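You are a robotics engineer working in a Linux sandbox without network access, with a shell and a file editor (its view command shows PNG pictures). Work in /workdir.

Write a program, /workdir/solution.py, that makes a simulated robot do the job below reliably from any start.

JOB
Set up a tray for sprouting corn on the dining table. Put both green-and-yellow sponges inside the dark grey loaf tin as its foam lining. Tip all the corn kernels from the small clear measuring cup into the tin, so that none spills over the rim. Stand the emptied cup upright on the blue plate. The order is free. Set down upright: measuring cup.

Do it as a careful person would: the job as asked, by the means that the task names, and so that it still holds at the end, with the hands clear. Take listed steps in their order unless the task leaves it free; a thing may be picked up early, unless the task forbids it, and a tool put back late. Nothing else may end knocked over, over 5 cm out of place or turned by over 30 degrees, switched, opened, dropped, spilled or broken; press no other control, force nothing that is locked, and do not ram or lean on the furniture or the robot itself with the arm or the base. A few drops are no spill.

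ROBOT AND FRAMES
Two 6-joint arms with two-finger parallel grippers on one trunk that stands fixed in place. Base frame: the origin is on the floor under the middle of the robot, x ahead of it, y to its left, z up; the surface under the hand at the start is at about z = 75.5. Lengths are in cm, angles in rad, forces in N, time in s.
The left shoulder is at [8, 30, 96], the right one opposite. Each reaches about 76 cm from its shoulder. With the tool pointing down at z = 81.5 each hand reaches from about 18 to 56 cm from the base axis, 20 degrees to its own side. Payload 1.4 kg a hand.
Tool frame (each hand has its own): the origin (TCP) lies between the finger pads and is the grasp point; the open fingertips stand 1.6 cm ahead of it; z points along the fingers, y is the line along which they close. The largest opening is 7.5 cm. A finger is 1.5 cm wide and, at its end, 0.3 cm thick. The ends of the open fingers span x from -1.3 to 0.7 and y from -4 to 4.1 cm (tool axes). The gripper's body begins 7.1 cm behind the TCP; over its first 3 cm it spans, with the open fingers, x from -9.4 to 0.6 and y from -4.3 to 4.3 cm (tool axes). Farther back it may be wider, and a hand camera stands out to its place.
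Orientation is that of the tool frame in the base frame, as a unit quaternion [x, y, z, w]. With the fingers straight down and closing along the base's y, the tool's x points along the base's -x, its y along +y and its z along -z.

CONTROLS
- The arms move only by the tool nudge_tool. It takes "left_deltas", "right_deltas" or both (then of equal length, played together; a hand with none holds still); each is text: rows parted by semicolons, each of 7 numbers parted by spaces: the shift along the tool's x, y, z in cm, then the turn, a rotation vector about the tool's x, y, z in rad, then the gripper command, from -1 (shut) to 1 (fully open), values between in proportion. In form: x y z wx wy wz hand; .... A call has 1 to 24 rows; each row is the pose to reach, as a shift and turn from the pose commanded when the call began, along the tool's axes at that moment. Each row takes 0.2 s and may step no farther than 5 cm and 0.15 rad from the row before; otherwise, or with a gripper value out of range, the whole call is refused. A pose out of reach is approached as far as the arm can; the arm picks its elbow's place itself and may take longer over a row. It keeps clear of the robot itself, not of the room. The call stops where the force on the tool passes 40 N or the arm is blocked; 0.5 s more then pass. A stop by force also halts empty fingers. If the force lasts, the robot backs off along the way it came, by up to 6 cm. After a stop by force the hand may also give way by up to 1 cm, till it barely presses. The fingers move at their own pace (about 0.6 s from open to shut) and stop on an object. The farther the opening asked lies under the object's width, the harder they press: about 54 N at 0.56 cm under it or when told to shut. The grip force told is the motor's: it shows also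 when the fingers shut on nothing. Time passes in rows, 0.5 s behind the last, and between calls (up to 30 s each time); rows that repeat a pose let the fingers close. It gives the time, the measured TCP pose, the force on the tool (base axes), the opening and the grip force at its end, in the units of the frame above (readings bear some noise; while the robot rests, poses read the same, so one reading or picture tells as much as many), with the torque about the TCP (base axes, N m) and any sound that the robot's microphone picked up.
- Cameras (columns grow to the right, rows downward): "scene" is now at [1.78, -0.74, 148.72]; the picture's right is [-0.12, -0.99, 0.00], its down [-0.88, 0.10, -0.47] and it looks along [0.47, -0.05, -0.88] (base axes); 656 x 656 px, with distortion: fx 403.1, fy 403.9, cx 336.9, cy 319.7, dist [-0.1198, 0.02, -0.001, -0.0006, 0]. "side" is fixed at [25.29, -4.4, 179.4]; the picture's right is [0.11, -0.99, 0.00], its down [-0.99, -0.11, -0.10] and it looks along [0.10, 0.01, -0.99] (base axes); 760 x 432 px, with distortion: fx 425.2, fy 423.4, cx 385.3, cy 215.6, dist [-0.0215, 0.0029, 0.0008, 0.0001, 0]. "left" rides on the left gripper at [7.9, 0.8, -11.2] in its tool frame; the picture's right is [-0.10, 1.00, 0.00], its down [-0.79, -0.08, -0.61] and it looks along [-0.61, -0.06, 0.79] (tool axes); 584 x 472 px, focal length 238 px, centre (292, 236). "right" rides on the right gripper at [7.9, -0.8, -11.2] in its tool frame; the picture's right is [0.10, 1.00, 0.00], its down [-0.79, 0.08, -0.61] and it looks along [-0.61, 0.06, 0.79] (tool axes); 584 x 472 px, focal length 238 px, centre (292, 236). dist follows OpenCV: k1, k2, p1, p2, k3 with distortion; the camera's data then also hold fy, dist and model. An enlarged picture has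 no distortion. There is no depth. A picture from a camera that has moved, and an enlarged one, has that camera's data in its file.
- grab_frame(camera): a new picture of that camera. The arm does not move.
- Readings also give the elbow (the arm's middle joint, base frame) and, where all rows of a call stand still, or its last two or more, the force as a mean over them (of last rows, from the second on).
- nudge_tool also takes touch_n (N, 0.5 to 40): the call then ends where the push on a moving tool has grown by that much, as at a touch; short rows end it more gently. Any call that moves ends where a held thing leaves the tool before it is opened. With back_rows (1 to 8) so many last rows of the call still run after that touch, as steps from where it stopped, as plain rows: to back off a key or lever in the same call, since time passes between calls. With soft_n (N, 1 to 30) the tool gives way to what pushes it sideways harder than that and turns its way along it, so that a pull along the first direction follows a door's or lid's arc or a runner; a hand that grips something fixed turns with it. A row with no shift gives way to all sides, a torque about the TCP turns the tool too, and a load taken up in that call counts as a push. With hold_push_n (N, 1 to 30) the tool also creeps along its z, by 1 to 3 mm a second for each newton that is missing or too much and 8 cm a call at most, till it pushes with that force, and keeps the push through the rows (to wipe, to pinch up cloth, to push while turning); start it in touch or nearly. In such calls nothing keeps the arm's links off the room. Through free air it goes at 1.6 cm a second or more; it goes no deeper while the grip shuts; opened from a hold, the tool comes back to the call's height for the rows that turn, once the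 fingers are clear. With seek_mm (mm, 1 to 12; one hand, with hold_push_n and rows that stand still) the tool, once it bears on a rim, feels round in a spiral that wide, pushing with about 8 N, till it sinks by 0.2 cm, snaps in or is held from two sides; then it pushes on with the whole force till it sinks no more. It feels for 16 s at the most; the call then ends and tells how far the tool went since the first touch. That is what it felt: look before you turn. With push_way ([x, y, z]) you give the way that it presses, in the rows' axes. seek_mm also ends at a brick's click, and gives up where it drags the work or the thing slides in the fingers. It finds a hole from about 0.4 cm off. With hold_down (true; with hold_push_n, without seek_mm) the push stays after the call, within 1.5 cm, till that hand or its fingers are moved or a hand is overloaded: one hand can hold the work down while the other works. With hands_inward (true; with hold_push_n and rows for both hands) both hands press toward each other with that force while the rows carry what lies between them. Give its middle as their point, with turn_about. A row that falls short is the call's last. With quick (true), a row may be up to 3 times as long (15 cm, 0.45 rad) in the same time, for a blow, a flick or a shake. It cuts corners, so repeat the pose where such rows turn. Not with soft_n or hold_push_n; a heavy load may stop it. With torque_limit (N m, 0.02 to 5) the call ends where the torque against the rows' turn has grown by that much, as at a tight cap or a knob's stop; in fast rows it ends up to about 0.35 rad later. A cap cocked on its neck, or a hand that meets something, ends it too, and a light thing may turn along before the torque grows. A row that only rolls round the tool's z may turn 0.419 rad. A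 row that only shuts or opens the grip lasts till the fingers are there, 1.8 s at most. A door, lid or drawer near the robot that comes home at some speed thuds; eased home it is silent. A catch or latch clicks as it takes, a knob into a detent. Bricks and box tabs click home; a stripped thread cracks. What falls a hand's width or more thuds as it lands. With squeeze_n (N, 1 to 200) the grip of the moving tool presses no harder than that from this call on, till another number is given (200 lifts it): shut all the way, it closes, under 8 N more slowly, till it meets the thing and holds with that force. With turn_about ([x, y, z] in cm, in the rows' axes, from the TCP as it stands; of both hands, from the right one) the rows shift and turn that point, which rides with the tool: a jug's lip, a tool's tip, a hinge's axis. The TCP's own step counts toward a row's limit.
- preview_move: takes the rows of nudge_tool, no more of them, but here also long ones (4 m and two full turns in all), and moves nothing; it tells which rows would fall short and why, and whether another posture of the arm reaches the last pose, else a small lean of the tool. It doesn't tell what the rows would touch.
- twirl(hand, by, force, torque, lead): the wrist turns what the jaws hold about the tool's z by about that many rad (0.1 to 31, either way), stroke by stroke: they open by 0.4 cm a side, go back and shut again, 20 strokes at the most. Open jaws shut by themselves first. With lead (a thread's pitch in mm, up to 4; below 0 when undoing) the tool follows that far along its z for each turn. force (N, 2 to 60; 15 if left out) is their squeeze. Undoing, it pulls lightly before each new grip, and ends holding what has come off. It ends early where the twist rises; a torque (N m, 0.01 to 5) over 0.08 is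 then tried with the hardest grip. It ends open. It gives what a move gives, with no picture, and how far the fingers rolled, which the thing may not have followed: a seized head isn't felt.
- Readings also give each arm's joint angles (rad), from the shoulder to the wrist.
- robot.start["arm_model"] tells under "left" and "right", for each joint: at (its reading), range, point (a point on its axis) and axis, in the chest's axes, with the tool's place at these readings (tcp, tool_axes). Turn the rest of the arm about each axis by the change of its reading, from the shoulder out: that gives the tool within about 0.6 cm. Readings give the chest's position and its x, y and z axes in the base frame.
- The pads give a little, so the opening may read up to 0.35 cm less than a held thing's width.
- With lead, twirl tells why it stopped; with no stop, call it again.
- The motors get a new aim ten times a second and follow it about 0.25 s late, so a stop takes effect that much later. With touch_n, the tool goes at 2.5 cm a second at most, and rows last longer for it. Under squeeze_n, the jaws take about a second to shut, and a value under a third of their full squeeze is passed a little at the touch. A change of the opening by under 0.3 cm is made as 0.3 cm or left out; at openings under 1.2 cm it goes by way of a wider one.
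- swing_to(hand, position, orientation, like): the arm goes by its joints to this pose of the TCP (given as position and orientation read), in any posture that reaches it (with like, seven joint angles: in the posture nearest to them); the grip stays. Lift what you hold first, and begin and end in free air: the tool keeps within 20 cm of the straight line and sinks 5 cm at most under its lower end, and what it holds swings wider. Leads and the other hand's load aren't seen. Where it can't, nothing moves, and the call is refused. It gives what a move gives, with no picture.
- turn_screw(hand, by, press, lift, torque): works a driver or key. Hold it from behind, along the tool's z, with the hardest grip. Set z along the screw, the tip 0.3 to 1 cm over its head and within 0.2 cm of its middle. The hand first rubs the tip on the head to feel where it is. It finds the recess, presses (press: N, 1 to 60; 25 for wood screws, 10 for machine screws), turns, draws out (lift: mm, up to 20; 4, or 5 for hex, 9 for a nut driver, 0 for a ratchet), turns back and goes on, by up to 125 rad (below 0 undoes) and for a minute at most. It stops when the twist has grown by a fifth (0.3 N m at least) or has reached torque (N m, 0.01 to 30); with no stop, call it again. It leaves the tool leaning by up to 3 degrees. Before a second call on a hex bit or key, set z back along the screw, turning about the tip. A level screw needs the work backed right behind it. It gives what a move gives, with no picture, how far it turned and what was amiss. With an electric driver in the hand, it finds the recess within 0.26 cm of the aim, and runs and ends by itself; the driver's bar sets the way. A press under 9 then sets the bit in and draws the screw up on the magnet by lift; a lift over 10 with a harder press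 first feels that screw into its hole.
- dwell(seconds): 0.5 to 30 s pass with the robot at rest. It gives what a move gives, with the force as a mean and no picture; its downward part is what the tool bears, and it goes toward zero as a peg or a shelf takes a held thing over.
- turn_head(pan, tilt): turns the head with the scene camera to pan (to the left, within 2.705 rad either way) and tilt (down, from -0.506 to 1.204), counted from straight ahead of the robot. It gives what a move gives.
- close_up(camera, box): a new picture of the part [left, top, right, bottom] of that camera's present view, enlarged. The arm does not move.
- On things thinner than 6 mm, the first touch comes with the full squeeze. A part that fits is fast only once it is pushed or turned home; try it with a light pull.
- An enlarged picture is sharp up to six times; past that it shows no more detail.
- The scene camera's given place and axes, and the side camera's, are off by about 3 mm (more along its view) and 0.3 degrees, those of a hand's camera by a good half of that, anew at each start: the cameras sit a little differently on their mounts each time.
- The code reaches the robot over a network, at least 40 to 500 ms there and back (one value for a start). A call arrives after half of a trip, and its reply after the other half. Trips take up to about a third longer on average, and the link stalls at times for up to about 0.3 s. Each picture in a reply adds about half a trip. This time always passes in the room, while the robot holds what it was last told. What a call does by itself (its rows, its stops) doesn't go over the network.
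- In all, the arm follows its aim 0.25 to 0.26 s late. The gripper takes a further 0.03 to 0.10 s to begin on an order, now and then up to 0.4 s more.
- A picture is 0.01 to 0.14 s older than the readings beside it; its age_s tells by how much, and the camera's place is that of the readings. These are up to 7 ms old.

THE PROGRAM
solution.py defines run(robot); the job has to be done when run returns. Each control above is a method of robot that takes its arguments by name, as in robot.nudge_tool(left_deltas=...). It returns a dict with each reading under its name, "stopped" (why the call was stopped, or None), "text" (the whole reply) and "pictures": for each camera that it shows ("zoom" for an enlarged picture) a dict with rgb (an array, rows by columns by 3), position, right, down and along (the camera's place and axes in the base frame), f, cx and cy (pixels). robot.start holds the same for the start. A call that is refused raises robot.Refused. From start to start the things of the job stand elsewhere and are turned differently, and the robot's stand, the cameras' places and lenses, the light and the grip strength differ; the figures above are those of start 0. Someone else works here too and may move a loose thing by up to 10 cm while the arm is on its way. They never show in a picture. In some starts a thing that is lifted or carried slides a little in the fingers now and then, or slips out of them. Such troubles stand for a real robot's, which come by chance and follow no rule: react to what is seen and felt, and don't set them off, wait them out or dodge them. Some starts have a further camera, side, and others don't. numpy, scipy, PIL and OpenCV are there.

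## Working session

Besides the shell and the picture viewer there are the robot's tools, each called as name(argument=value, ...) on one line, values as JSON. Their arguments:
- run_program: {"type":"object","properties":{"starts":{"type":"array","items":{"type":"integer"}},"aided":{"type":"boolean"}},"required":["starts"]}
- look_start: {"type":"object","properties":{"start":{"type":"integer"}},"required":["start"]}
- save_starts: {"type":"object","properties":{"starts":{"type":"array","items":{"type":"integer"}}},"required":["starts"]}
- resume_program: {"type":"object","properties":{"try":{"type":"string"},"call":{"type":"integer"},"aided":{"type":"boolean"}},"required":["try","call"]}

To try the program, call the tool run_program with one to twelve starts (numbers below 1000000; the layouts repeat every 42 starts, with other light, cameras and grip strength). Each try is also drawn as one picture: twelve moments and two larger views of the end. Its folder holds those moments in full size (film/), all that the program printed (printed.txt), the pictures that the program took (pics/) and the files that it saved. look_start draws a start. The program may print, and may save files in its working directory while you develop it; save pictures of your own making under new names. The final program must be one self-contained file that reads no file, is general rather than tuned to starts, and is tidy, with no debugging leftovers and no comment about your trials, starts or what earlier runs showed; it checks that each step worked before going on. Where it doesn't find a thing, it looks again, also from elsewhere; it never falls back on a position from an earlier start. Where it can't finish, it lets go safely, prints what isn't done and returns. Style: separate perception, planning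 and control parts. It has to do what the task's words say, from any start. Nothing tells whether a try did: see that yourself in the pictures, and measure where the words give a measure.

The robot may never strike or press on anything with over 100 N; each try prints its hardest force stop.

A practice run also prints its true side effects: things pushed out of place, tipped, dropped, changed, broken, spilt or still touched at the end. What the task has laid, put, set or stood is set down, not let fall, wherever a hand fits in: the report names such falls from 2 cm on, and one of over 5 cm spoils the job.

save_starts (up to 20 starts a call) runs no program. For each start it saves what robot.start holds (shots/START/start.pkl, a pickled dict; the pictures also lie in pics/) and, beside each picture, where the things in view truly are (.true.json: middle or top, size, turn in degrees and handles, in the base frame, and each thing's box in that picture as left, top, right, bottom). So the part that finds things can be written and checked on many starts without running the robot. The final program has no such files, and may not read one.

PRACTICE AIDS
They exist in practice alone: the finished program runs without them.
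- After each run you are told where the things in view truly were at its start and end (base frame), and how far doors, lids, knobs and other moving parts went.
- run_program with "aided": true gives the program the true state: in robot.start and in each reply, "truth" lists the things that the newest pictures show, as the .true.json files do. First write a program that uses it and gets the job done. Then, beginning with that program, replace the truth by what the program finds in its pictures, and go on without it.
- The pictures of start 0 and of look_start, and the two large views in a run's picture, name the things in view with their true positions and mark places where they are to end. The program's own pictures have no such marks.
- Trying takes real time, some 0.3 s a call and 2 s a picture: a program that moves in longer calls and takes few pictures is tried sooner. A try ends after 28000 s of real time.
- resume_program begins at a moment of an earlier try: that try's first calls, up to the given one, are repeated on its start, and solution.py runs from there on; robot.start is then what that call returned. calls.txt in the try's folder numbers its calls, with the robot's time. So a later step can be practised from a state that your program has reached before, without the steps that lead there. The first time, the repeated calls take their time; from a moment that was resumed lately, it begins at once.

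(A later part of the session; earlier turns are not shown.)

```bash
cd /workdir/dev; cat s0_head.py s1_geom.py
```

```text
"""Line the loaf tin with both sponges, tip the corn into it and stand the cup on the plate.

Parts: geometry (things, arm, clearances), perception (pictures to poses),
planning (poses to hand paths), control (hand paths to robot calls) and the job itself.
Lengths are in cm, angles in rad, all in the base frame unless a name says otherwise.
"""
import heapq
import itertools
from contextlib import suppress
from dataclasses import dataclass, field, replace

import cv2
import numpy as np
from scipy import ndimage
from scipy.spatial.transform import Rotation, Slerp

# ======================================================================================
# Geometry
# ======================================================================================

TABLE = 75.5
SPONGE = np.array([4.75, 3.25, 1.6])      # half sizes
TIN_RIM = np.array([12.55, 6.55])         # half sizes: outside of the rim, mouth, floor
TIN_MOUTH = np.array([11.8, 5.8])
TIN_BED = np.array([10.7, 4.8])
TIN_HEIGHT, TIN_FLOOR = 7.0, 0.5
CUP_HEIGHT, CUP_MOUTH, CUP_FOOT = 7.5, 2.6, 2.0
PLATE_RADIUS, PLATE_HEIGHT, PLATE_WELL, PLATE_FLOOR = 9.5, 2.2, 5.0, 0.6
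STAND_HEIGHT = 2.8                        # of a serving stand
BOARD = (np.array([4.0, 0.0, 87.8]), np.array([11.5, 41.5, 1.7]))   # the robot's shoulder board
OPENING = 7.5
FINGERTIP = np.array([-0.2, 0.0, 1.6])    # in the tool frame, jaws shut
HAND_CAMERA = np.array([8.1, 0.0, -11.2])

X, Y, Z = 0, 1, 2
UP = np.array([0.0, 0.0, 1.0])
deg = np.radians


def unit(v):
    v = np.asarray(v, float)
    return v / np.maximum(np.linalg.norm(v, axis=-1, keepdims=True), 1e-9)


def wrap(angle, period=2 * np.pi):
    return (angle + period / 2) % period - period / 2


def heading(angle):
    angle = np.asarray(angle, float)
    return np.stack([np.cos(angle), np.sin(angle), np.zeros_like(angle)], -1)


def rot(axis, angle):
    """Rotation matrices about the X, Y or Z axis."""
    angle = np.asarray(angle, float)
    i, j = (axis + 1) % 3, (axis + 2) % 3
    m = np.zeros(angle.shape + (3, 3))
    m[..., axis, axis] = 1.0
    m[..., i, i] = m[..., j, j] = np.cos(angle)
    m[..., j, i] = np.sin(angle)
    m[..., i, j] = -np.sin(angle)
    return m


def apply(matrix, vector):
    return np.einsum("...ij,...j->...i", matrix, vector)


def inverse(matrix):
    return np.swapaxes(matrix, -1, -2)


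def tool_axes(azimuth, pitch, lean=0.0):
    """Tool orientation: down, pitched toward `azimuth` (camera trailing), leant about that way."""
    return rot(Z, azimuth) @ rot(X, lean) @ rot(Y, np.pi - np.asarray(pitch, float))


def grid(*values):
    """All combinations of the given values, as one flat array for each."""
    return [a.ravel() for a in np.meshgrid(*values, indexing="ij")]


def box_distance(local, half):
    d = np.abs(local) - half
    return np.linalg.norm(np.maximum(d, 0), axis=-1) + np.minimum(d.max(-1), 0)


@dataclass
class Pose:
    """A frame, or a stack of frames: origin and axes (as columns)."""
    at: np.ndarray
    axes: np.ndarray = field(default_factory=lambda: np.eye(3))

    @staticmethod
    def flat(x, y, z, yaw=0.0):
        return Pose(np.stack(np.broadcast_arrays(x, y, z), -1).astype(float), rot(Z, yaw))

    @staticmethod
    def stack(poses, axis=0):
        return Pose(np.stack([p.at for p in poses], axis), np.stack([p.axes for p in poses], axis))

    @staticmethod
    def chain(parts):
        """One stack of the poses in a list of poses and stacks."""
        return Pose(np.concatenate([p.at.reshape(-1, 3) for p in parts]),
                    np.concatenate([p.axes.reshape(-1, 3, 3) for p in parts]))

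    @property
    def yaw(self):
        return np.arctan2(self.axes[..., 1, 0], self.axes[..., 0, 0])

    def __getitem__(self, index):
        return Pose(self.at[index], self.axes[index])

    def __len__(self):
        return len(self.at)

    def __bool__(self):
        return True

    def __matmul__(self, other):
        return Pose(self.at + apply(self.axes, other.at), self.axes @ other.axes)

    def inv(self):
        return Pose(-apply(inverse(self.axes), self.at), inverse(self.axes))

    def moved(self, shift):
        at = self.at + shift
        return Pose(at, np.broadcast_to(self.axes, at.shape + (3,)))

    def outer(self, points):
        """Points (M, 3) of this frame in the outer frame: (..., M, 3)."""
        return self.at[..., None, :] + points @ inverse(self.axes)

    def inner(self, points):
        return (points - self.at) @ self.axes


def levelled(pose, z=None):
    return Pose.flat(pose.at[0], pose.at[1], pose.at[2] if z is None else z, pose.yaw)


def lies_flat(sponge):
    return abs(sponge.axes[2, 2]) > 0.9


def half_height(axes):
    """How high a sponge's middle is above its lowest corner."""
    return np.abs(axes[..., 2, :]) @ SPONGE


def hand_hull(opening):
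    """Spheres (x, y, z, radius) in the tool frame that cover fingers, gripper and camera."""
    outline = ([(0.45, z) for z in (1.45, 0.5, -0.5, -1.5, -2.5, -3.5, -4.6, -5.8)]
               + [(-0.9, 1.45), (-2.4, 0.1), (-3.9, -1.3), (-5.4, -2.5), (-7.3, -3.7), (-9.2, -5.9)]
               + [(x, -4.6) for x in (-1.0, -2.6, -4.2, -5.9, -7.6, -9.2)])
    hull = [(x, side * (opening / 2 + 0.15 + 0.37 * min(1.45 - z, 6.1)), z, 0.15)
            for x, z in outline for side in (-1, 1)]
    hull += [(x, y, -7.0, 1.0) for x in (-0.4, -8.4) for y in (-3.4, -1.7, 0.0, 1.7, 3.4)]
    hull += [(-4.4, y, -7.0, 1.0) for y in (-3.4, 3.4)]
    hull += [(-4.4, 0.0, z, 3.1) for z in (-9.0, -12.5, -16.5)]
    hull += [(x, 0.0, -11.1, 0.9) for x in (0.0, 1.6, 3.2, 4.8, 6.4)] + [(*HAND_CAMERA, 1.9)]
    hull = np.array(hull)
    hull[:, 3] += 0.03 * np.maximum(np.linalg.norm(hull[:, :3], axis=1) - 5.0, 0.0)
    return hull


def sponge_hull():
    x, y, z = grid([-1, 0, 1], [-1, 1], [-1, 1])
    return np.c_[np.stack([x, y, z], -1) * (SPONGE - 0.6), np.full(len(x), 0.6)]


def cup_hull():
    """Spheres in the cup's frame, whose origin is the middle of its foot."""
    angle, height = grid(np.arange(8) * np.pi / 4, [0.3, 2.6, 4.9, CUP_HEIGHT - 0.3])
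    radius = CUP_FOOT + (CUP_MOUTH - CUP_FOOT) * height / CUP_HEIGHT - 0.3
    return np.c_[heading(angle) * radius[:, None] + height[:, None] * UP, np.full(len(angle), 0.4)]


def carried(hull, held):
    """The hull of a held thing in the tool frame."""
    return np.c_[held.outer(hull[:, :3]), hull[:, 3]]


class Chain:
    """Closed-form kinematics of one arm: base yaw, three pitch joints, wrist yaw and roll."""
    OFFSET, UPPER, FORE, WRIST = 2.0, 26.4, (-6.0, 24.5), 7.4
    SLACK = 0.35              # kept short of full stretch, where the joints race
    TCP = np.array([4.4, 0.0, 16.63])

    def __init__(self, side, model, chest):
        self.sign = -1.0 if side == "left" else 1.0
        self.root = np.array([model["point"][0][0], model["point"][0][1], 0.0]) + chest
        self.limits = np.array(model["range"], float)

    def joints(self, tool):
        """Joint angles (elbow up) and the room left: rad to a limit, or a fifth of the cm to full stretch."""
        w = tool.at - tool.axes @ self.TCP - self.root
        yaw = np.arctan2(w[..., 1], w[..., 0])
        local = rot(Z, -yaw) @ tool.axes
        pitch = np.arctan2(local[..., 0, 2], local[..., 2, 2]) % (2 * np.pi)
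        swing = -np.arcsin(np.clip(local[..., 1, 2], -1, 1))
        roll = np.arctan2(local[..., 1, 0], local[..., 1, 1])
        r = np.hypot(w[..., 0], w[..., 1]) - self.OFFSET - self.WRIST * np.sin(pitch)
        z = w[..., 2] - self.WRIST * np.cos(pitch)
        fore, crook = np.hypot(*self.FORE), np.arctan2(*self.FORE)
        span = np.hypot(r, z)
        used = np.minimum(span, self.UPPER + fore - self.SLACK)
        bend = np.arccos(np.clip((used ** 2 - self.UPPER ** 2 - fore ** 2) / (2 * self.UPPER * fore), -1, 1))
        shoulder = np.arctan2(r, z) - np.arctan2(fore * np.sin(bend), self.UPPER + fore * np.cos(bend))
        elbow = bend - crook
        q = np.stack([self.sign * yaw, shoulder, 0 * yaw, elbow, wrap(pitch - shoulder - elbow),
                      np.pi / 2 + self.sign * swing, self.sign * roll], -1)
        room = np.delete(np.minimum(q - self.limits[:, 0], self.limits[:, 1] - q), 2, -1).min(-1)
        room = np.minimum(room, 1.3 - np.abs(swing))
        return q, np.minimum(room, (self.UPPER + fore - span) / 5.0)

    def attainable(self, tools):
        """The joint angles that come nearest to the tool poses."""
        return np.clip(self.joints(tools)[0], *(self.limits * 0.99).T)

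    def _links(self, q):
        base = rot(Z, self.sign * q[..., 0])
        pitches = np.cumsum(q[..., [1, 3, 4]], -1)
        upper, fore, wrist = (base @ rot(Y, pitches[..., k]) for k in range(3))
        elbow = self.root + base @ [self.OFFSET, 0, 0] + upper @ [0, 0, self.UPPER]
        return elbow, Pose(elbow + fore @ [self.FORE[0], 0, self.FORE[1]], wrist)

    def tool(self, q):
        q = np.asarray(q, float)
        _, wrist = self._links(q)
        axes = wrist.axes @ rot(X, self.sign * (q[..., 5] - np.pi / 2)) @ rot(Z, self.sign * q[..., 6])
        return Pose(wrist.at + wrist.axes @ [0, 0, self.WRIST] + axes @ self.TCP, axes)

    def arm_hull(self, q):
        """Centres and radii of spheres on the forearm, the wrist and its motor."""
        elbow, wrist = self._links(q)
        motor = wrist.outer(np.array([[0, 0, 0], [-3.5, 0, self.WRIST], [-7.0, 0, self.WRIST]]))
        fore = np.stack([wrist.at + share * (elbow - wrist.at) for share in (0.3, 0.6)], -2)
        return np.concatenate([motor, fore], -2), np.array([4.8, 3.6, 3.8, 4.0, 4.0])

    def body(self, q, opening):
        """Centres and radii of spheres that cover the whole arm, as a camera sees it."""
        elbow, wrist = self._links(q)
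        links = np.concatenate([np.linspace(self.root, elbow, 8), np.linspace(elbow, wrist.at, 8), self.arm_hull(q)[0]])
        hand = hand_hull(opening)
        return np.r_[links, self.tool(q).outer(hand[:, :3])], np.r_[np.full(len(links), 5.0), hand[:, 3] + 1.2]


class Field:
    """Values on a regular grid in the base frame, read at the nearest cell."""

    def __init__(self, values, corner, cell=1.0):
        self.values, self.corner, self.cell = values, np.asarray(corner, float), cell

    def __call__(self, points):
        index = np.rint((points[..., :self.values.ndim] - self.corner) / self.cell).astype(int)
        return self.values[tuple(np.moveaxis(np.clip(index, 0, np.array(self.values.shape) - 1), -1, 0))]


@dataclass
class World:
    """What is on the table. Tin, plate and cup have their origin on the table, a sponge in its middle."""
    tin: Pose = None
    plate: Pose = None
    cup: Pose = None
    sponges: tuple = ()
    corn: bool = True         # whether corn shows in the cup
    clutter: Field = None     # distance to everything else that stands on the table
    top: Field = None         # distance inward from the table's edge

    def missing(self):
        named = {"the tin": self.tin, "the plate": self.plate, "the cup": self.cup}
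        return [name for name, pose in named.items() if pose is None] + ["a sponge"] * (2 - len(self.sponges))

    def without(self, sponge):
        return replace(self, sponges=tuple(s for s in self.sponges if s is not sponge))

    def with_tin(self, tin):
        """The world after the tin has been moved, with what is in it."""
        shift = tin @ self.tin.inv()
        return replace(self, tin=tin, sponges=tuple(shift @ s if self.in_tin(s) else s for s in self.sponges))

    def in_tin(self, sponge):
        middle = self.tin.inner(sponge.at)
        return bool((np.abs(middle[:2]) < TIN_MOUTH).all())

    def on_plate(self, thing):
        return bool(np.linalg.norm((thing.at - self.plate.at)[:2]) < PLATE_WELL)

    def tin_distance(self, points):
        local = self.tin.inner(points)
        height = local[..., 2]
        share = np.clip(height / TIN_HEIGHT, 0, 1)[..., None]
        out = box_distance(local[..., :2], TIN_BED + (TIN_MOUTH - TIN_BED) * share - 0.8) - 0.8
        wall = box_distance(np.stack([out - 0.38, height], -1), [0.38, TIN_HEIGHT])
        return np.where(out < 0, np.minimum(wall, height - TIN_FLOOR), wall)

    def plate_distance(self, points):
        radius = np.linalg.norm(points[..., :2] - self.plate.at[:2], axis=-1)
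        top = np.interp(radius, [PLATE_WELL, PLATE_WELL + 1.5, PLATE_RADIUS], [PLATE_FLOOR, 1.7, PLATE_HEIGHT])
        return box_distance(np.stack([radius, points[..., 2] - TABLE - top + 9], -1), [PLATE_RADIUS, 9])

    def things_distance(self, points):
        """Signed distance of points to the things on the table."""
        found = [np.full(points.shape[:-1], 50.0)]
        if self.tin is not None:
            found.append(self.tin_distance(points))
        if self.plate is not None:
            found.append(self.plate_distance(points))
        if self.cup is not None:
            local = self.cup.inner(points)
            radial = np.stack([np.hypot(local[..., 0], local[..., 1]), local[..., 2] - CUP_HEIGHT / 2], -1)
            found.append(box_distance(radial, [CUP_MOUTH + 0.4, CUP_HEIGHT / 2 + 0.4]))
        found += [box_distance(s.inner(points), SPONGE) for s in self.sponges]
        if self.clutter is not None:
            found.append(self.clutter(points))
        return np.minimum.reduce(found)

    def sponge_gap(self, sponges):
        """Clearance from the things of a further sponge at each of the given poses."""
        hull = sponge_hull()
        return (self.things_distance(sponges.outer(hull[:, :3])) - hull[:, 3]).min(-1)

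    def gap(self, centres, radii):
        """Least clearance of each set of spheres (..., M, 3) from table, things and board."""
        gaps = centres[..., 2] - radii - TABLE
        low = gaps < 17.0
        points = centres[low]
        distance = np.minimum(self.things_distance(points), box_distance(points - BOARD[0], BOARD[1]) - 1.0)
        gaps[low] = np.minimum(gaps[low], distance - np.broadcast_to(radii, gaps.shape)[low])
        return gaps.min(-1)
```

```bash
cd /workdir/dev; cat s3_plan.py
```

```text
# ======================================================================================
# Planning
# ======================================================================================

LEAST_ROOM = 0.04
GRIP_PITCHES = deg([-30, -15, 0, 10, 20, 25, 30, 35, 40, 45, 50])
GRIP_OFFSETS = np.array([-3.0, -2.0, 0.0, 2.0])   # of the TCP along a sponge
GRIP_DEPTH = 2.0                                  # of the fingertips under a sponge's top
DRAG_DEPTH, DRAG_LAG = 1.3, 0.8                   # how deep a dragging fingertip is told to go, and how far it lags
TIPPING = np.array([3.8, 3.2])                    # a dragged sponge tips with less than this ahead of the fingertip
EASY_GRIP = 0.3                                   # what even an easy grip costs
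HOVER = 6.5
RELEASE_OPENING = 7.0
CUP_GRIP_HEIGHT = 5.3
CUP_PITCHES = deg([-42, 57, -47, 62, -37])        # below zero, the camera looks into the cup
POUR_TILTS = deg([0, 10, 20, 30, 40, 50, 60, 70, 80, 90, 100, 110, 119, 127])
CARRY_HEIGHT = TABLE + TIN_HEIGHT + 2.5           # of a carried cup's foot
REST = np.array([-0.6, -0.5, 0.0, 1.3, 0.9, np.pi / 2, 0.0])    # folded upright, out of the head camera's way
TUCK = np.array([0.0, -0.1, 0.0, 1.75, 1.4, np.pi / 2, 0.0])   # drawn in, on the way up from the start


def shortfall(value, wanted):
    return np.clip(1.0 - value / wanted, 0.0, None) ** 2


@dataclass
class Way:
    """A sponge's poses under a fingertip, the places where that may touch it, and the risk of each."""
    sponges: Pose
    contacts: np.ndarray
    risks: np.ndarray
    normal: np.ndarray = None     # of the side that is pushed; none where the finger presses from above


@dataclass
class Slide:
    """A fingertip's way with a sponge: two tool poses that lead to it, then those in touch."""
    tools: Pose
    from_above: bool
    end: Pose


class Planner:
    """Finds hand poses and paths for one arm. Costs run from 0 (easy) up; inf is impossible."""

    def __init__(self, chain):
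        self.chain = chain

    def distance(self, place):
        return np.linalg.norm((place - self.chain.root)[:2])

    def measure(self, world, tools, hull):
        """Joint room and clearance of a stack of tool poses."""
        q, room = self.chain.joints(tools)
        links, radii = self.chain.arm_hull(q)
        centres = np.concatenate([tools.outer(hull[:, :3]), links], -2)
        return room, world.gap(centres, np.r_[hull[:, 3], radii])

    def rate(self, world, paths, hull, least=0.3, wanted=1.2, least_room=LEAST_ROOM):
        """Cost of each of N short paths, given as tool poses (N, K)."""
        room = self.chain.joints(paths)[1].min(-1)
        cost = np.full(len(room), np.inf)
        good = np.flatnonzero(room > least_room)
        if len(good):
            gap = self.measure(world, paths[good], hull)[1].min(-1)
            cost[good] = np.where(gap > least, 2.0 * shortfall(room[good], 0.3) + 4.0 * shortfall(gap, wanted), np.inf)
        return cost

    def entry(self, tools, rise=HOVER):
        """The way down to each tool pose, as poses (N, K) from the bottom up."""
        return Pose.stack([tools.moved(h * UP) for h in (0.0, 1.5, 3.5, rise)], 1)

    # ---- sponges ----

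    @staticmethod
    def sponge_grips(sponges, flip, pitch, offset, lean):
        """Tool poses that take flat sponges across their width."""
        azimuth = sponges.yaw + flip
        axes = tool_axes(azimuth, pitch, lean)
        tips = np.array([(x, y, 1.6) for x in (-1.0, 0.6) for y in (-3.9, 3.9)])
        drop = -(tips @ inverse(axes))[..., 2].min(-1)
        rise = SPONGE[2] - GRIP_DEPTH - 2.0 * np.abs(lean) + drop
        return Pose(sponges.at + heading(azimuth) * offset[..., None] + rise[..., None] * UP, axes)

    def holds(self):
        """A sponge's pose in the tool frame for each grip pitch and offset."""
        pitch, offset = grid(GRIP_PITCHES, GRIP_OFFSETS)
        return self.sponge_grips(Pose(np.zeros(3)), 0 * pitch, pitch, offset, 0 * pitch).inv()

    def best_grip(self, world, sponge, hold_costs):
        """The best grip on a sponge in a world without it, given what each hold will cost afterwards: cost, tool pose."""
        pitches, offsets = grid(GRIP_PITCHES, GRIP_OFFSETS)
        hold, flip, lean = grid(np.flatnonzero(np.isfinite(hold_costs)), [0.0, np.pi], deg([0, -5, 5, -10, 10]))
        if not len(hold):
            return np.inf, None
        tools = self.sponge_grips(sponge, flip, pitches[hold], offsets[hold], lean)
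        cost = self.rate(world, self.entry(tools), hand_hull(OPENING), least=0.5)
        cost += hold_costs[hold] + (lean / deg(7)) ** 2 + (offsets[hold] / 4) ** 2 + 0.3 * pitches[hold] ** 2
        best = cost.argmin()
        return cost[best], tools[best]

    def set_downs(self, world, spot, holds):
        """For each hold, the best way to lay the sponge at a spot (a pose on its floor): costs, tool poses."""
        hold, flip, tilt, lean = grid(np.arange(len(holds)), [0.0, np.pi], deg([0, -8, 8, -16]), deg([0, -6, 6]))
        axes = rot(Z, spot.yaw + flip) @ rot(X, lean) @ rot(Y, -tilt)
        height = half_height(axes)
        resting = Pose(spot.at + height[:, None] * UP, axes) @ holds[hold].inv()
        base = 1.2 * (height - SPONGE[2]) + (lean / deg(10)) ** 2
        costs, tools = np.full(len(holds), np.inf), [None] * len(holds)
        for fall in (0.0, 0.7, 1.4, 2.4):
            prior = base + 1.2 * fall + 2.0 * np.maximum(fall + height - SPONGE[2] - 1.5, 0)
            tried = np.flatnonzero(prior < costs[hold])
            poses = resting[tried].moved(fall * UP)
            cost = prior[tried] + self.rate(world, self.entry(poses, HOVER - fall), hand_hull(RELEASE_OPENING), 0.1, 1.0)
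            for k in np.flatnonzero(np.isfinite(cost)):
                if cost[k] < costs[hold[tried[k]]]:
                    costs[hold[tried[k]]], tools[hold[tried[k]]] = cost[k], poses[k]
        return costs, tools

    def grip_trouble(self, world, sponges, hold_costs):
        """How far each of N sponge poses is from an easy grip; smooth also where none is possible."""
        pitches, offsets = grid(GRIP_PITCHES, GRIP_OFFSETS)
        usable = np.flatnonzero(np.isfinite(hold_costs) & (offsets <= 0))
        usable = usable[np.argsort(hold_costs[usable] - 0.5 * pitches[usable])][:10]
        n, hold, flip, lean = grid(np.arange(len(sponges)), usable, [0.0, np.pi], deg([0, -5, 5]))
        tools = self.sponge_grips(sponges[n], flip, pitches[hold], offsets[hold], lean)
        room = np.minimum(self.chain.joints(tools)[1], self.chain.joints(tools.moved(HOVER * UP))[1])
        cost = 5.0 * np.maximum(0.4 - room, 0) + hold_costs[hold] - hold_costs[usable].min() + (lean / deg(7)) ** 2
        cost = cost.reshape(len(sponges), -1)
        few = np.argsort(cost, 1)[:, :8] + cost.shape[1] * np.arange(len(sponges))[:, None]
        gap = self.measure(world, tools[few], hand_hull(OPENING))[1]
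        return (cost.ravel()[few] + 2.5 * np.maximum(1.1 - gap, 0)).min(1)

    @staticmethod
    def slides(sponge):
        """Ways to move a flat sponge with one fingertip.

        Pressed on the top, it follows without turning, and stays flat while enough of it lies ahead of
        the finger. Pushed low on a side, it turns about a fixed centre.
        """
        shares = np.linspace(0, 1, 5)
        on_top = block(np.linspace(-3.2, 3.2, 9), np.linspace(-1.8, 1.8, 7), [SPONGE[2]])
        inside = (SPONGE[:2] - np.abs(on_top[:, :2])).min(1)
        for way in heading(np.arange(24) * np.pi / 12):
            ahead = (SPONGE[:2] - np.abs(on_top[:, :2] + TIPPING * way[:2])).min(1)
            risks = 5.0 * shortfall(ahead, 1.9) + 2.0 * shortfall(inside, 2.4) + 0.4 * np.cross(on_top, way)[:, 2] ** 2
            usable = np.argsort(risks + 2.0 * np.abs(np.cross(on_top, way)[:, 2]))[:16]
            for length in (4.0, 7.0, 10.0):
                yield Way(sponge @ Pose(shares[:, None] * length * way, rot(Z, 0 * shares)), on_top[usable], risks[usable])
        for axis, side, end, slant in itertools.product((0, 1), (-1, 1), (-1, 1), deg([-25, 0, 25])):
            contact, normal = np.array([0.0, 0.0, -0.2]), np.zeros(3)
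            contact[axis], contact[1 - axis], normal[axis] = side * SPONGE[axis], end * (SPONGE[1 - axis] - 2.1), -side
            force = rot(Z, slant) @ normal
            curvature = np.cross(contact, force)[2] / 4.2 ** 2
            if abs(curvature) < 0.05:
                continue
            pivot = np.cross(UP, force) / curvature
            for angle in deg([20, 35, 50, 65]):
                turned = rot(Z, shares * angle * np.sign(curvature))
                if angle / abs(curvature) < 8.0:
                    yield Way(sponge @ Pose(pivot - turned @ pivot, turned), contact[None], np.full(1, 0.8), normal)

    def finger_path(self, world, way, end):
        """The best slide for a way, from beside or above the sponge to the end, and its cost."""
        start, from_above = way.sponges[0], way.normal is None
        bearing = np.arctan2(*(start.at - self.chain.root)[1::-1])
        k, swing, pitch, roll = grid(np.arange(len(way.contacts)), deg([-20, -5, 5, 20]), deg([20, 35, 50, 56, 62, 70]),
                                     deg([0, -60, 60, -85, 85, -105, 105]))
        axes = tool_axes(bearing + swing, pitch) @ rot(Z, roll)
        tips = np.swapaxes(way.sponges.outer(way.contacts), 0, 1)[k]
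        tips[:, -1] += from_above * DRAG_LAG * unit(tips[:, -1] - tips[:, 0])
        first = tips[:, :1] + (1.5 * UP if from_above else -2.0 * start.axes @ way.normal)
        tips = np.concatenate([first + 4.5 * UP, first, tips], 1)
        paths = Pose(tips - (axes @ FINGERTIP)[:, None], np.repeat(axes[:, None], tips.shape[1], 1))
        hull = hand_hull(0.0)
        cost = self.rate(world, paths, hull, least=0.6, wanted=1.5, least_room=0.02) + 0.5 * pitch ** 2 + way.risks[k]
        good = np.flatnonzero(np.isfinite(cost))
        if len(good):
            states = way.sponges[[0, 0, 0, 1, 2, 3, 4]]
            gaps = box_distance((paths[good].outer(hull[:, :3]) - states.at[:, None]) @ states.axes, SPONGE) - hull[:, 3]
            clear = np.minimum(gaps[:, :2].min((1, 2)), gaps[:, 2:, hull[:, 2] < -1.0].min((1, 2)))
            cost[good] += np.where(clear > 0.3, 3.0 * shortfall(clear, 1.0), np.inf)
        return cost.min(), Slide(paths[cost.argmin()], from_above, end)

    def within_reach(self, tools):
        """The tool poses, each pitched about its fingertip by as little as keeps the arm off full stretch."""
        tips = tools.outer(FINGERTIP[None])
        across = unit(np.cross(tips - self.chain.root, UP))
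        turns = Rotation.from_rotvec((across * deg(np.arange(7.0))[:, None]).reshape(-1, 3)).as_matrix()
        axes = turns.reshape(len(tools), -1, 3, 3) @ tools.axes[:, None]
        options = Pose(tips - axes @ FINGERTIP, axes)
        return options[np.arange(len(tools)), np.minimum(self.chain.joints(options)[1], 0.2).argmax(1)]

    def slide_options(self, world, sponge, hold_costs):
        """The ways that keep a sponge clear of things and of the table's edge: effort, trouble left, way."""
        ways, efforts = [], []
        for way in self.slides(sponge):
            gaps, inward = world.sponge_gap(way.sponges), world.top(way.sponges.at)
            if gaps[1:].min() > min(0.8, gaps[0] - 0.1) and inward[1:].min() >= min(7.0, inward[0]):
                ways.append(way)
                efforts.append(0.4 + 0.03 * np.linalg.norm(way.sponges.at[-1] - sponge.at) + shortfall(gaps[-1], 2.5))
        ends = [way.sponges[-1] for way in ways]
        return zip(efforts, self.grip_trouble(world, Pose.stack(ends), hold_costs), ways) if ways else ()

    def best_slide(self, world, sponge, hold_costs, limit):
        """Best-first search for slides that lead to an easy grip; the world is without the sponge.

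        Tells the first slide on the cheapest way to a grip, if all of that costs less than `limit`, else None.
        """
        def alike(a, b):
            return np.linalg.norm(a.at - b.at) < 2.5 and abs(wrap(a.yaw - b.yaw, np.pi)) < deg(15)

        def branch(pose, spent, first):
            visited.append(pose)
            for effort, trouble, way in self.slide_options(world, pose, hold_costs):
                heapq.heappush(queue, (spent + effort + trouble, next(order), spent + effort, way, False, first))

        queue, visited, order, best = [], [], itertools.count(), None
        branch(sponge, 0.0, None)
        while queue and len(visited) < 14 and limit > hold_costs.min() + queue[0][0] + EASY_GRIP:
            estimate, _, spent, way, checked, first = heapq.heappop(queue)
            end = way.sponges[-1]
            if any(alike(end, pose) for pose in visited):
                continue
            if not checked:
                cost, slide = self.finger_path(world, way, end)
                if np.isfinite(cost):
                    heapq.heappush(queue, (estimate + 0.5 * cost, next(order), spent + 0.5 * cost, way, True, first or slide))
                continue
            cost = spent + self.best_grip(world, end, hold_costs)[0]
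            if cost < limit:
                best, limit = first, cost
            branch(end, spent, first)
        return best

    def best_topple(self, world, sponge):
        """How to pull a standing or leaning sponge over by its top, toward the arm if there is room: cost, slide."""
        top = np.abs(sponge.axes[2]).argmax()
        contact = np.eye(3)[top] * SPONGE * np.sign(sponge.axes[2])
        face = np.arctan2(*(sponge.axes[:, 2] * np.copysign(1.0, sponge.axes[2, 2]))[1::-1])
        on_end = abs(sponge.axes[2, 0]) > abs(sponge.axes[2, 1])
        floor = TABLE + TIN_FLOOR * world.in_tin(sponge)
        options = []
        for turn, toll in ((0.0, 0.0), (np.pi, 4.0 * abs(sponge.axes[2, 2])), (np.pi / 2, 2.0), (-np.pi / 2, 2.0)):
            stroke = (SPONGE[2] + SPONGE[0 if on_end else 1]) * heading(face + turn)
            end = Pose.flat(*(sponge.at + stroke)[:2], floor + SPONGE[2] + 0.3, face + (0.0 if on_end else np.pi / 2))
            way = Way(sponge.moved(np.linspace(0, 1, 5)[:, None] * stroke), contact[None], np.zeros(1))
            cost, slide = self.finger_path(world, way, end)
            cost += toll + 2.0 * max(-world.sponge_gap(end), 0.0) + 20.0 * shortfall(world.top(end.at), 7.0)
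            options.append((cost + 0.3 * max(self.distance(end.at) - 62.0, 0.0), slide))
        return min(options, key=lambda option: option[0])

    # ---- cup ----

    @staticmethod
    def cup_grip(pitch):
        """The tool in the frame of the held cup."""
        return Pose(np.array([-0.3 * np.sign(pitch), 0.0, CUP_GRIP_HEIGHT]), tool_axes(0.0, pitch))

    @staticmethod
    def laden_hull(grip):
        return np.concatenate([hand_hull(2 * CUP_MOUTH), carried(cup_hull(), grip.inv())])

    def cup_stands(self, world, place, grip):
        """The hand at a standing cup from all sides: costs, and the cup's poses turned with the hand."""
        azimuth = np.arange(48) * np.pi / 24
        cups = Pose.flat(*(np.full(len(azimuth), value) for value in place), azimuth)
        paths = self.entry(cups @ grip, CARRY_HEIGHT - place[2])
        return self.rate(replace(world, cup=None), paths, hand_hull(OPENING), least=0.5, wanted=2.0), cups

    def carry(self, world, start, end, grip):
        """Poses of the upright cup from one place to another, round the shoulder, or None."""
        ends = np.stack([start.at, end.at]) - self.chain.root
        radius, bearing = np.hypot(ends[:, 0], ends[:, 1]), np.arctan2(ends[:, 1], ends[:, 0])
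        hull = self.laden_hull(grip)
        share = np.linspace(0, 1, 16)
        short = wrap(end.yaw - start.yaw)
        for turn, rise in itertools.product((short, short - 2 * np.pi * np.sign(short)), (0.0, 3.0, 7.0)):
            at = heading(np.interp(share, [0, 1], bearing)) * np.interp(share, [0, 1], radius)[:, None]
            at[:, 2] = np.interp(share, [0, 1], ends[:, 2]) + rise * np.minimum(1, 5 * np.minimum(share, 1 - share))
            cups = Pose(at + self.chain.root, rot(Z, start.yaw + share * turn))
            room, gap = self.measure(replace(world, cup=None), cups @ grip, hull)
            if room.min() > LEAST_ROOM / 2 and gap.min() > min(1.5, gap[0] - 0.2, gap[-1] - 0.2):
                return cups
        return None

    def pours(self, world, grip):
        """Ways to tip the cup over the tin with its lip low, best first: cost and the cup's poses.

        The lip lies on the side of the cup that is turned away from the hand, clear of the fingers.
        """
        world = replace(world, cup=None)
        camera_up = grip.axes[0, 2] < 0
        sides = np.pi + deg([0, -30, 30, -60, 60]) if camera_up else deg([0, -20, 20, -40, 40])
        way, drift, side, along, back = grid(np.arange(24) * np.pi / 12, deg([0, -35, 35, -70, 70]), sides,
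                                             np.arange(-6.0, 7.0, 3.0), [0.0, 7.0])
        ways = way[:, None] + drift[:, None] * (POUR_TILTS - deg(90)) / POUR_TILTS[-1]
        axes = rot(Z, ways) @ rot(Y, POUR_TILTS) @ rot(Z, -side)[:, None]
        stream = heading(way - world.tin.yaw)
        lips = world.tin.outer(np.stack([along, -1.5 * stream[:, 1], 0 * along], -1))
        inward = unit((self.chain.root - lips) * [1, 1, 0]) * back[:, None]
        lips = lips[:, None] + inward[:, None] * np.clip(1 - POUR_TILTS / deg(40), 0, 1)[:, None]
        lowest = np.interp(POUR_TILTS, deg([0, 30, 80, 130]),
                           [CARRY_HEIGHT - TABLE + CUP_HEIGHT, 14.5, TIN_HEIGHT, TIN_HEIGHT + 0.5])
        lip = CUP_MOUTH * heading(side) + CUP_HEIGHT * UP
        cups = Pose(lips + lowest[:, None] * UP - apply(axes, lip[:, None]), axes)
        room = self.chain.joints(cups[:, 1::2].moved(UP) @ grip)[1].min(1)
        ahead = TIN_MOUTH[0] - np.abs(along + 4.0 * stream[:, 0])
        prior = (3.0 * shortfall(room, 0.3) + 1.0 * stream[:, 1] ** 2 + 4.0 * shortfall(ahead, 9.0)
                 + 4.0 * shortfall(TIN_MOUTH[0] - np.abs(along), 8.0) + 0.3 * drift ** 2 + 0.1 * back)
        order = [k for k in np.argsort(prior) if room[k] > LEAST_ROOM][:200]
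        cups, hull = cups[order], self.laden_hull(grip)
        rise, tight = np.zeros(cups.at.shape[:2]), np.ones(cups.at.shape[:2], bool)
        for _ in range(10):
            tight[tight] = self.measure(world, cups[tight].moved(rise[tight][:, None] * UP) @ grip, hull)[1] < 1.5
            rise += 0.8 * tight
        steps = np.abs(np.subtract.outer(*2 * [np.arange(len(POUR_TILTS))]))
        rise = (rise[:, None, :] - 1.5 * steps).max(-1)
        cups = cups.moved(rise[..., None] * UP)
        cost = prior[order] + 0.7 * rise[:, POUR_TILTS > deg(65)].mean(1)
        cost[tight.any(1) | (self.chain.joints(cups @ grip)[1].min(1) < LEAST_ROOM)] = np.inf
        return [(cost[k], cups[k]) for k in np.argsort(cost) if np.isfinite(cost[k])]

    def best_stand(self, world, stands, other, grip):
        """Of the cup's stands, the best one that a carry links with the upright pose `other`: cost, pose."""
        costs, cups = stands
        costs = costs + 0.3 * np.abs(wrap(cups.yaw - other.yaw))
        for k in np.argsort(costs)[:min(10, np.isfinite(costs).sum())]:
            if self.carry(world, cups[k].moved((CARRY_HEIGHT - cups.at[k, 2]) * UP), other, grip) is not None:
                return costs[k], cups[k]
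        return np.inf, None

    def best_pour(self, world, cup, grip):
        """For the carried cup, the way to the tin and its poses while it is tipped, or None."""
        for _, cups in self.pours(world, grip)[:25]:
            way = self.carry(world, cup, cups[0], grip)
            if way is not None:
                return way, cups
        return None

    def to_plate(self, world, cup, grip):
        """For the carried cup, the way to above the plate and its pose on it, or None."""
        stand = self.best_stand(world, self.cup_stands(world, world.plate.at + PLATE_FLOOR * UP, grip), cup, grip)[1]
        way = stand and self.carry(world, cup, levelled(stand, CARRY_HEIGHT), grip)
        return way and (way, stand)

    def best_cup_plan(self, world):
        """How to take the cup so that it can be poured and stood on the plate: cost, grip, cup pose."""
        best = (np.inf, None, None)
        for pitch in CUP_PITCHES:
            grip = self.cup_grip(pitch)
            takes = self.cup_stands(world, world.cup.at, grip)
            leaves = self.cup_stands(world, world.plate.at + PLATE_FLOOR * UP, grip)
            if np.isinf(takes[0].min() + leaves[0].min()):
                continue
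            seen = set()
            for cost, cups in self.pours(world, grip):
                key = round(float(cups.yaw[0]) / 0.5)
                if cost + takes[0].min() + leaves[0].min() >= best[0]:
                    break
                if key not in seen:
                    seen.add(key)
                    taking, cup = self.best_stand(world, takes, cups[0], grip)
                    total = cost + taking + self.best_stand(world, leaves, cups[0], grip)[0]
                    best = min(best, (total, grip, cup), key=lambda plan: plan[0])
        return best

    # ---- free moves ----

    def raised(self, tool, height):
        """Two poses on the way up: straight at first, then leaning back as far as the arm's length asks."""
        inward = unit((self.chain.root - tool.at) * [1, 1, 0])
        tops = tool.moved(height * UP + np.arange(6.0)[:, None] * inward)
        room = np.minimum(self.chain.joints(tops)[1], 2 * LEAST_ROOM)
        return Pose.chain([tool.moved(min(height, HOVER) * UP), tops[int(room.argmax())]])

    def lookout(self, world):
        """A tool pose from which the hand camera looks down on the tin and what is round it, or None."""
        pitch, back = grid(deg([-30, -15, 0, 15]), [-8.0, -4.0, 0.0, 5.0, 10.0, 15.0])
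        bearing = np.arctan2(*(world.tin.at - self.chain.root)[1::-1])
        tools = Pose(world.tin.at + 20.0 * UP - back[:, None] * heading(bearing), tool_axes(bearing, pitch))
        cost = self.rate(world, tools[:, None], hand_hull(OPENING), least=2.0) + 0.1 * back + pitch
        return tools[cost.argmin()] if np.isfinite(cost.min()) else None

    def route(self, world, start, goal, hull):
        """Joint angles on a clear way from one posture to another: as low as is safe, else by the rest posture."""
        def lifted(q, share):
            return q + share * (REST - q) * [0, 1, 0, 1, 1, 0, 0]

        high = min(np.abs((q - REST)[[1, 3, 4]]).max() for q in (start, goal)) < 0.15
        best, widest = None, -np.inf
        for share in (0.8,) if high else (0.0, 0.15, 0.3, 0.5, 0.8):
            corners = [start, lifted(start, share), lifted(goal, share), goal]
            path = np.concatenate([np.linspace(a, b, 12)[1:] for a, b in zip(corners, corners[1:])])
            tools = self.chain.tool(np.r_[[start], path])
            gap = self.measure(world, tools, hull)[1]
            margin = gap.min() - min(3.0, gap[0] - 0.2, gap[-1] - 0.2)
            if margin > widest:
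                best, widest = path, margin
            if margin >= 0:
                break
        return best


def tin_spots(world, inside):
    """Where a further sponge can lie in the tin: (cost, pose on the floor), lengthwise or across."""
    free = [(-TIN_BED[0], TIN_BED[0])]
    for sponge in inside:
        along = world.tin.inner(sponge.outer(sponge_hull()[:, :3]))[:, 0]
        low, high = along.min() - 0.6, along.max() + 0.6
        free = [part for a, b in free for part in ((a, min(b, low)), (max(a, high), b))]
    spots = []
    for a, b in free:
        for half, yaw, bed, needed, margins in ((SPONGE[0], 0.0, 0.0, 0.3, [0.6]), (SPONGE[1], np.pi / 2, 0.4, 1.4, [1.6, 3.0])):
            slack = b - a - 2 * half
            if slack < needed:
                continue
            margins = [min(m, slack / 2) for m in (margins + [slack / 2, 2.0] if inside else margins)]
            for along in sorted({round(u, 1) for m in margins for u in (a + half + m, b - half - m)}):
                tight = min(along - half - a, b - along - half) if inside else 1.0
                spots.append((2.0 * bed + 1.5 * shortfall(tight, 1.3), world.tin @ Pose.flat(along, 0.0, TIN_FLOOR + bed, yaw)))
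    on_the_other = [(along, yaw) for along in (-5.0, 0.0, 5.0) for yaw in (0.0, np.pi / 2)]
    return spots or [(0.0, world.tin @ Pose.flat(along, 0.0, TIN_FLOOR + 2 * SPONGE[2], yaw)) for along, yaw in on_the_other]


def lining_costs(planners, world):
    """The spots for the next sponge, their own costs, and for each arm what each hold will cost at each spot.

    The world is without that sponge. A spot's own cost also counts how well it leaves room for the other one.
    """
    waiting = [s for s in world.sponges if not world.in_tin(s)]
    own, spots = zip(*tin_spots(world, [s for s in world.sponges if world.in_tin(s)]))
    own = np.array(own)
    costs = {side: np.array([p.set_downs(world, spot, p.holds())[0] for spot in spots]) for side, p in planners.items()}
    if waiting:
        reach = {side: p.distance(waiting[0].at) for side, p in planners.items()}
        second = own + np.min([costs[side].min(1) for side in planners if reach[side] <= max(min(reach.values()), 58.0)], 0)
        along = np.array([world.tin.inner(spot.at)[0] for spot in spots])
        half = np.array([np.abs(world.tin.axes[:, 0] @ spot.axes) @ SPONGE for spot in spots])
        fits = np.abs(along[:, None] - along) > half[:, None] + half + 0.3
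        own = own + np.where(fits, np.minimum(second, 20.0), 30.0).min(1)
    return spots, own, costs


def sponge_plan(planners, world, sponge, slide_toll):
    """The arm that is to handle a sponge next, and its grip pose, or a slide if that gains more than the toll, or None."""
    rest = world.without(sponge)
    _, own, costs = lining_costs(planners, rest)
    holds = {side: (own[:, None] + cost).min(0) for side, cost in costs.items()}
    grips = {side: p.best_grip(rest, sponge, holds[side]) for side, p in planners.items()}
    side = min(grips, key=lambda name: grips[name][0])
    cost, grip = grips[side]
    for other in sorted(planners, key=lambda name: planners[name].distance(sponge.at)):
        limit = cost - slide_toll
        if limit > holds[other].min() + EASY_GRIP + 1.0:
            slide = planners[other].best_slide(rest, sponge, holds[other], limit)
            if slide is not None:
                return other, slide
    return side, grip if np.isfinite(cost) else None


def topple_plan(planners, world, sponge):
    """The arm that is to pull a sponge over, and its slide or None."""
    options = {side: p.best_topple(world.without(sponge), sponge) for side, p in planners.items()}
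    side = min(options, key=lambda name: options[name][0])
    return side, options[side][1] if np.isfinite(options[side][0]) else None


def lining_pose(planners, side, world, held):
    """The tool pose at which an arm best lets go of the sponge that it holds, or None."""
    spots, own, _ = lining_costs(planners, world)
    options = [planners[side].set_downs(world, spot, held[None]) for spot in spots]
    return options[np.argmin(own + [costs[0] for costs, _ in options])][1][0]
```

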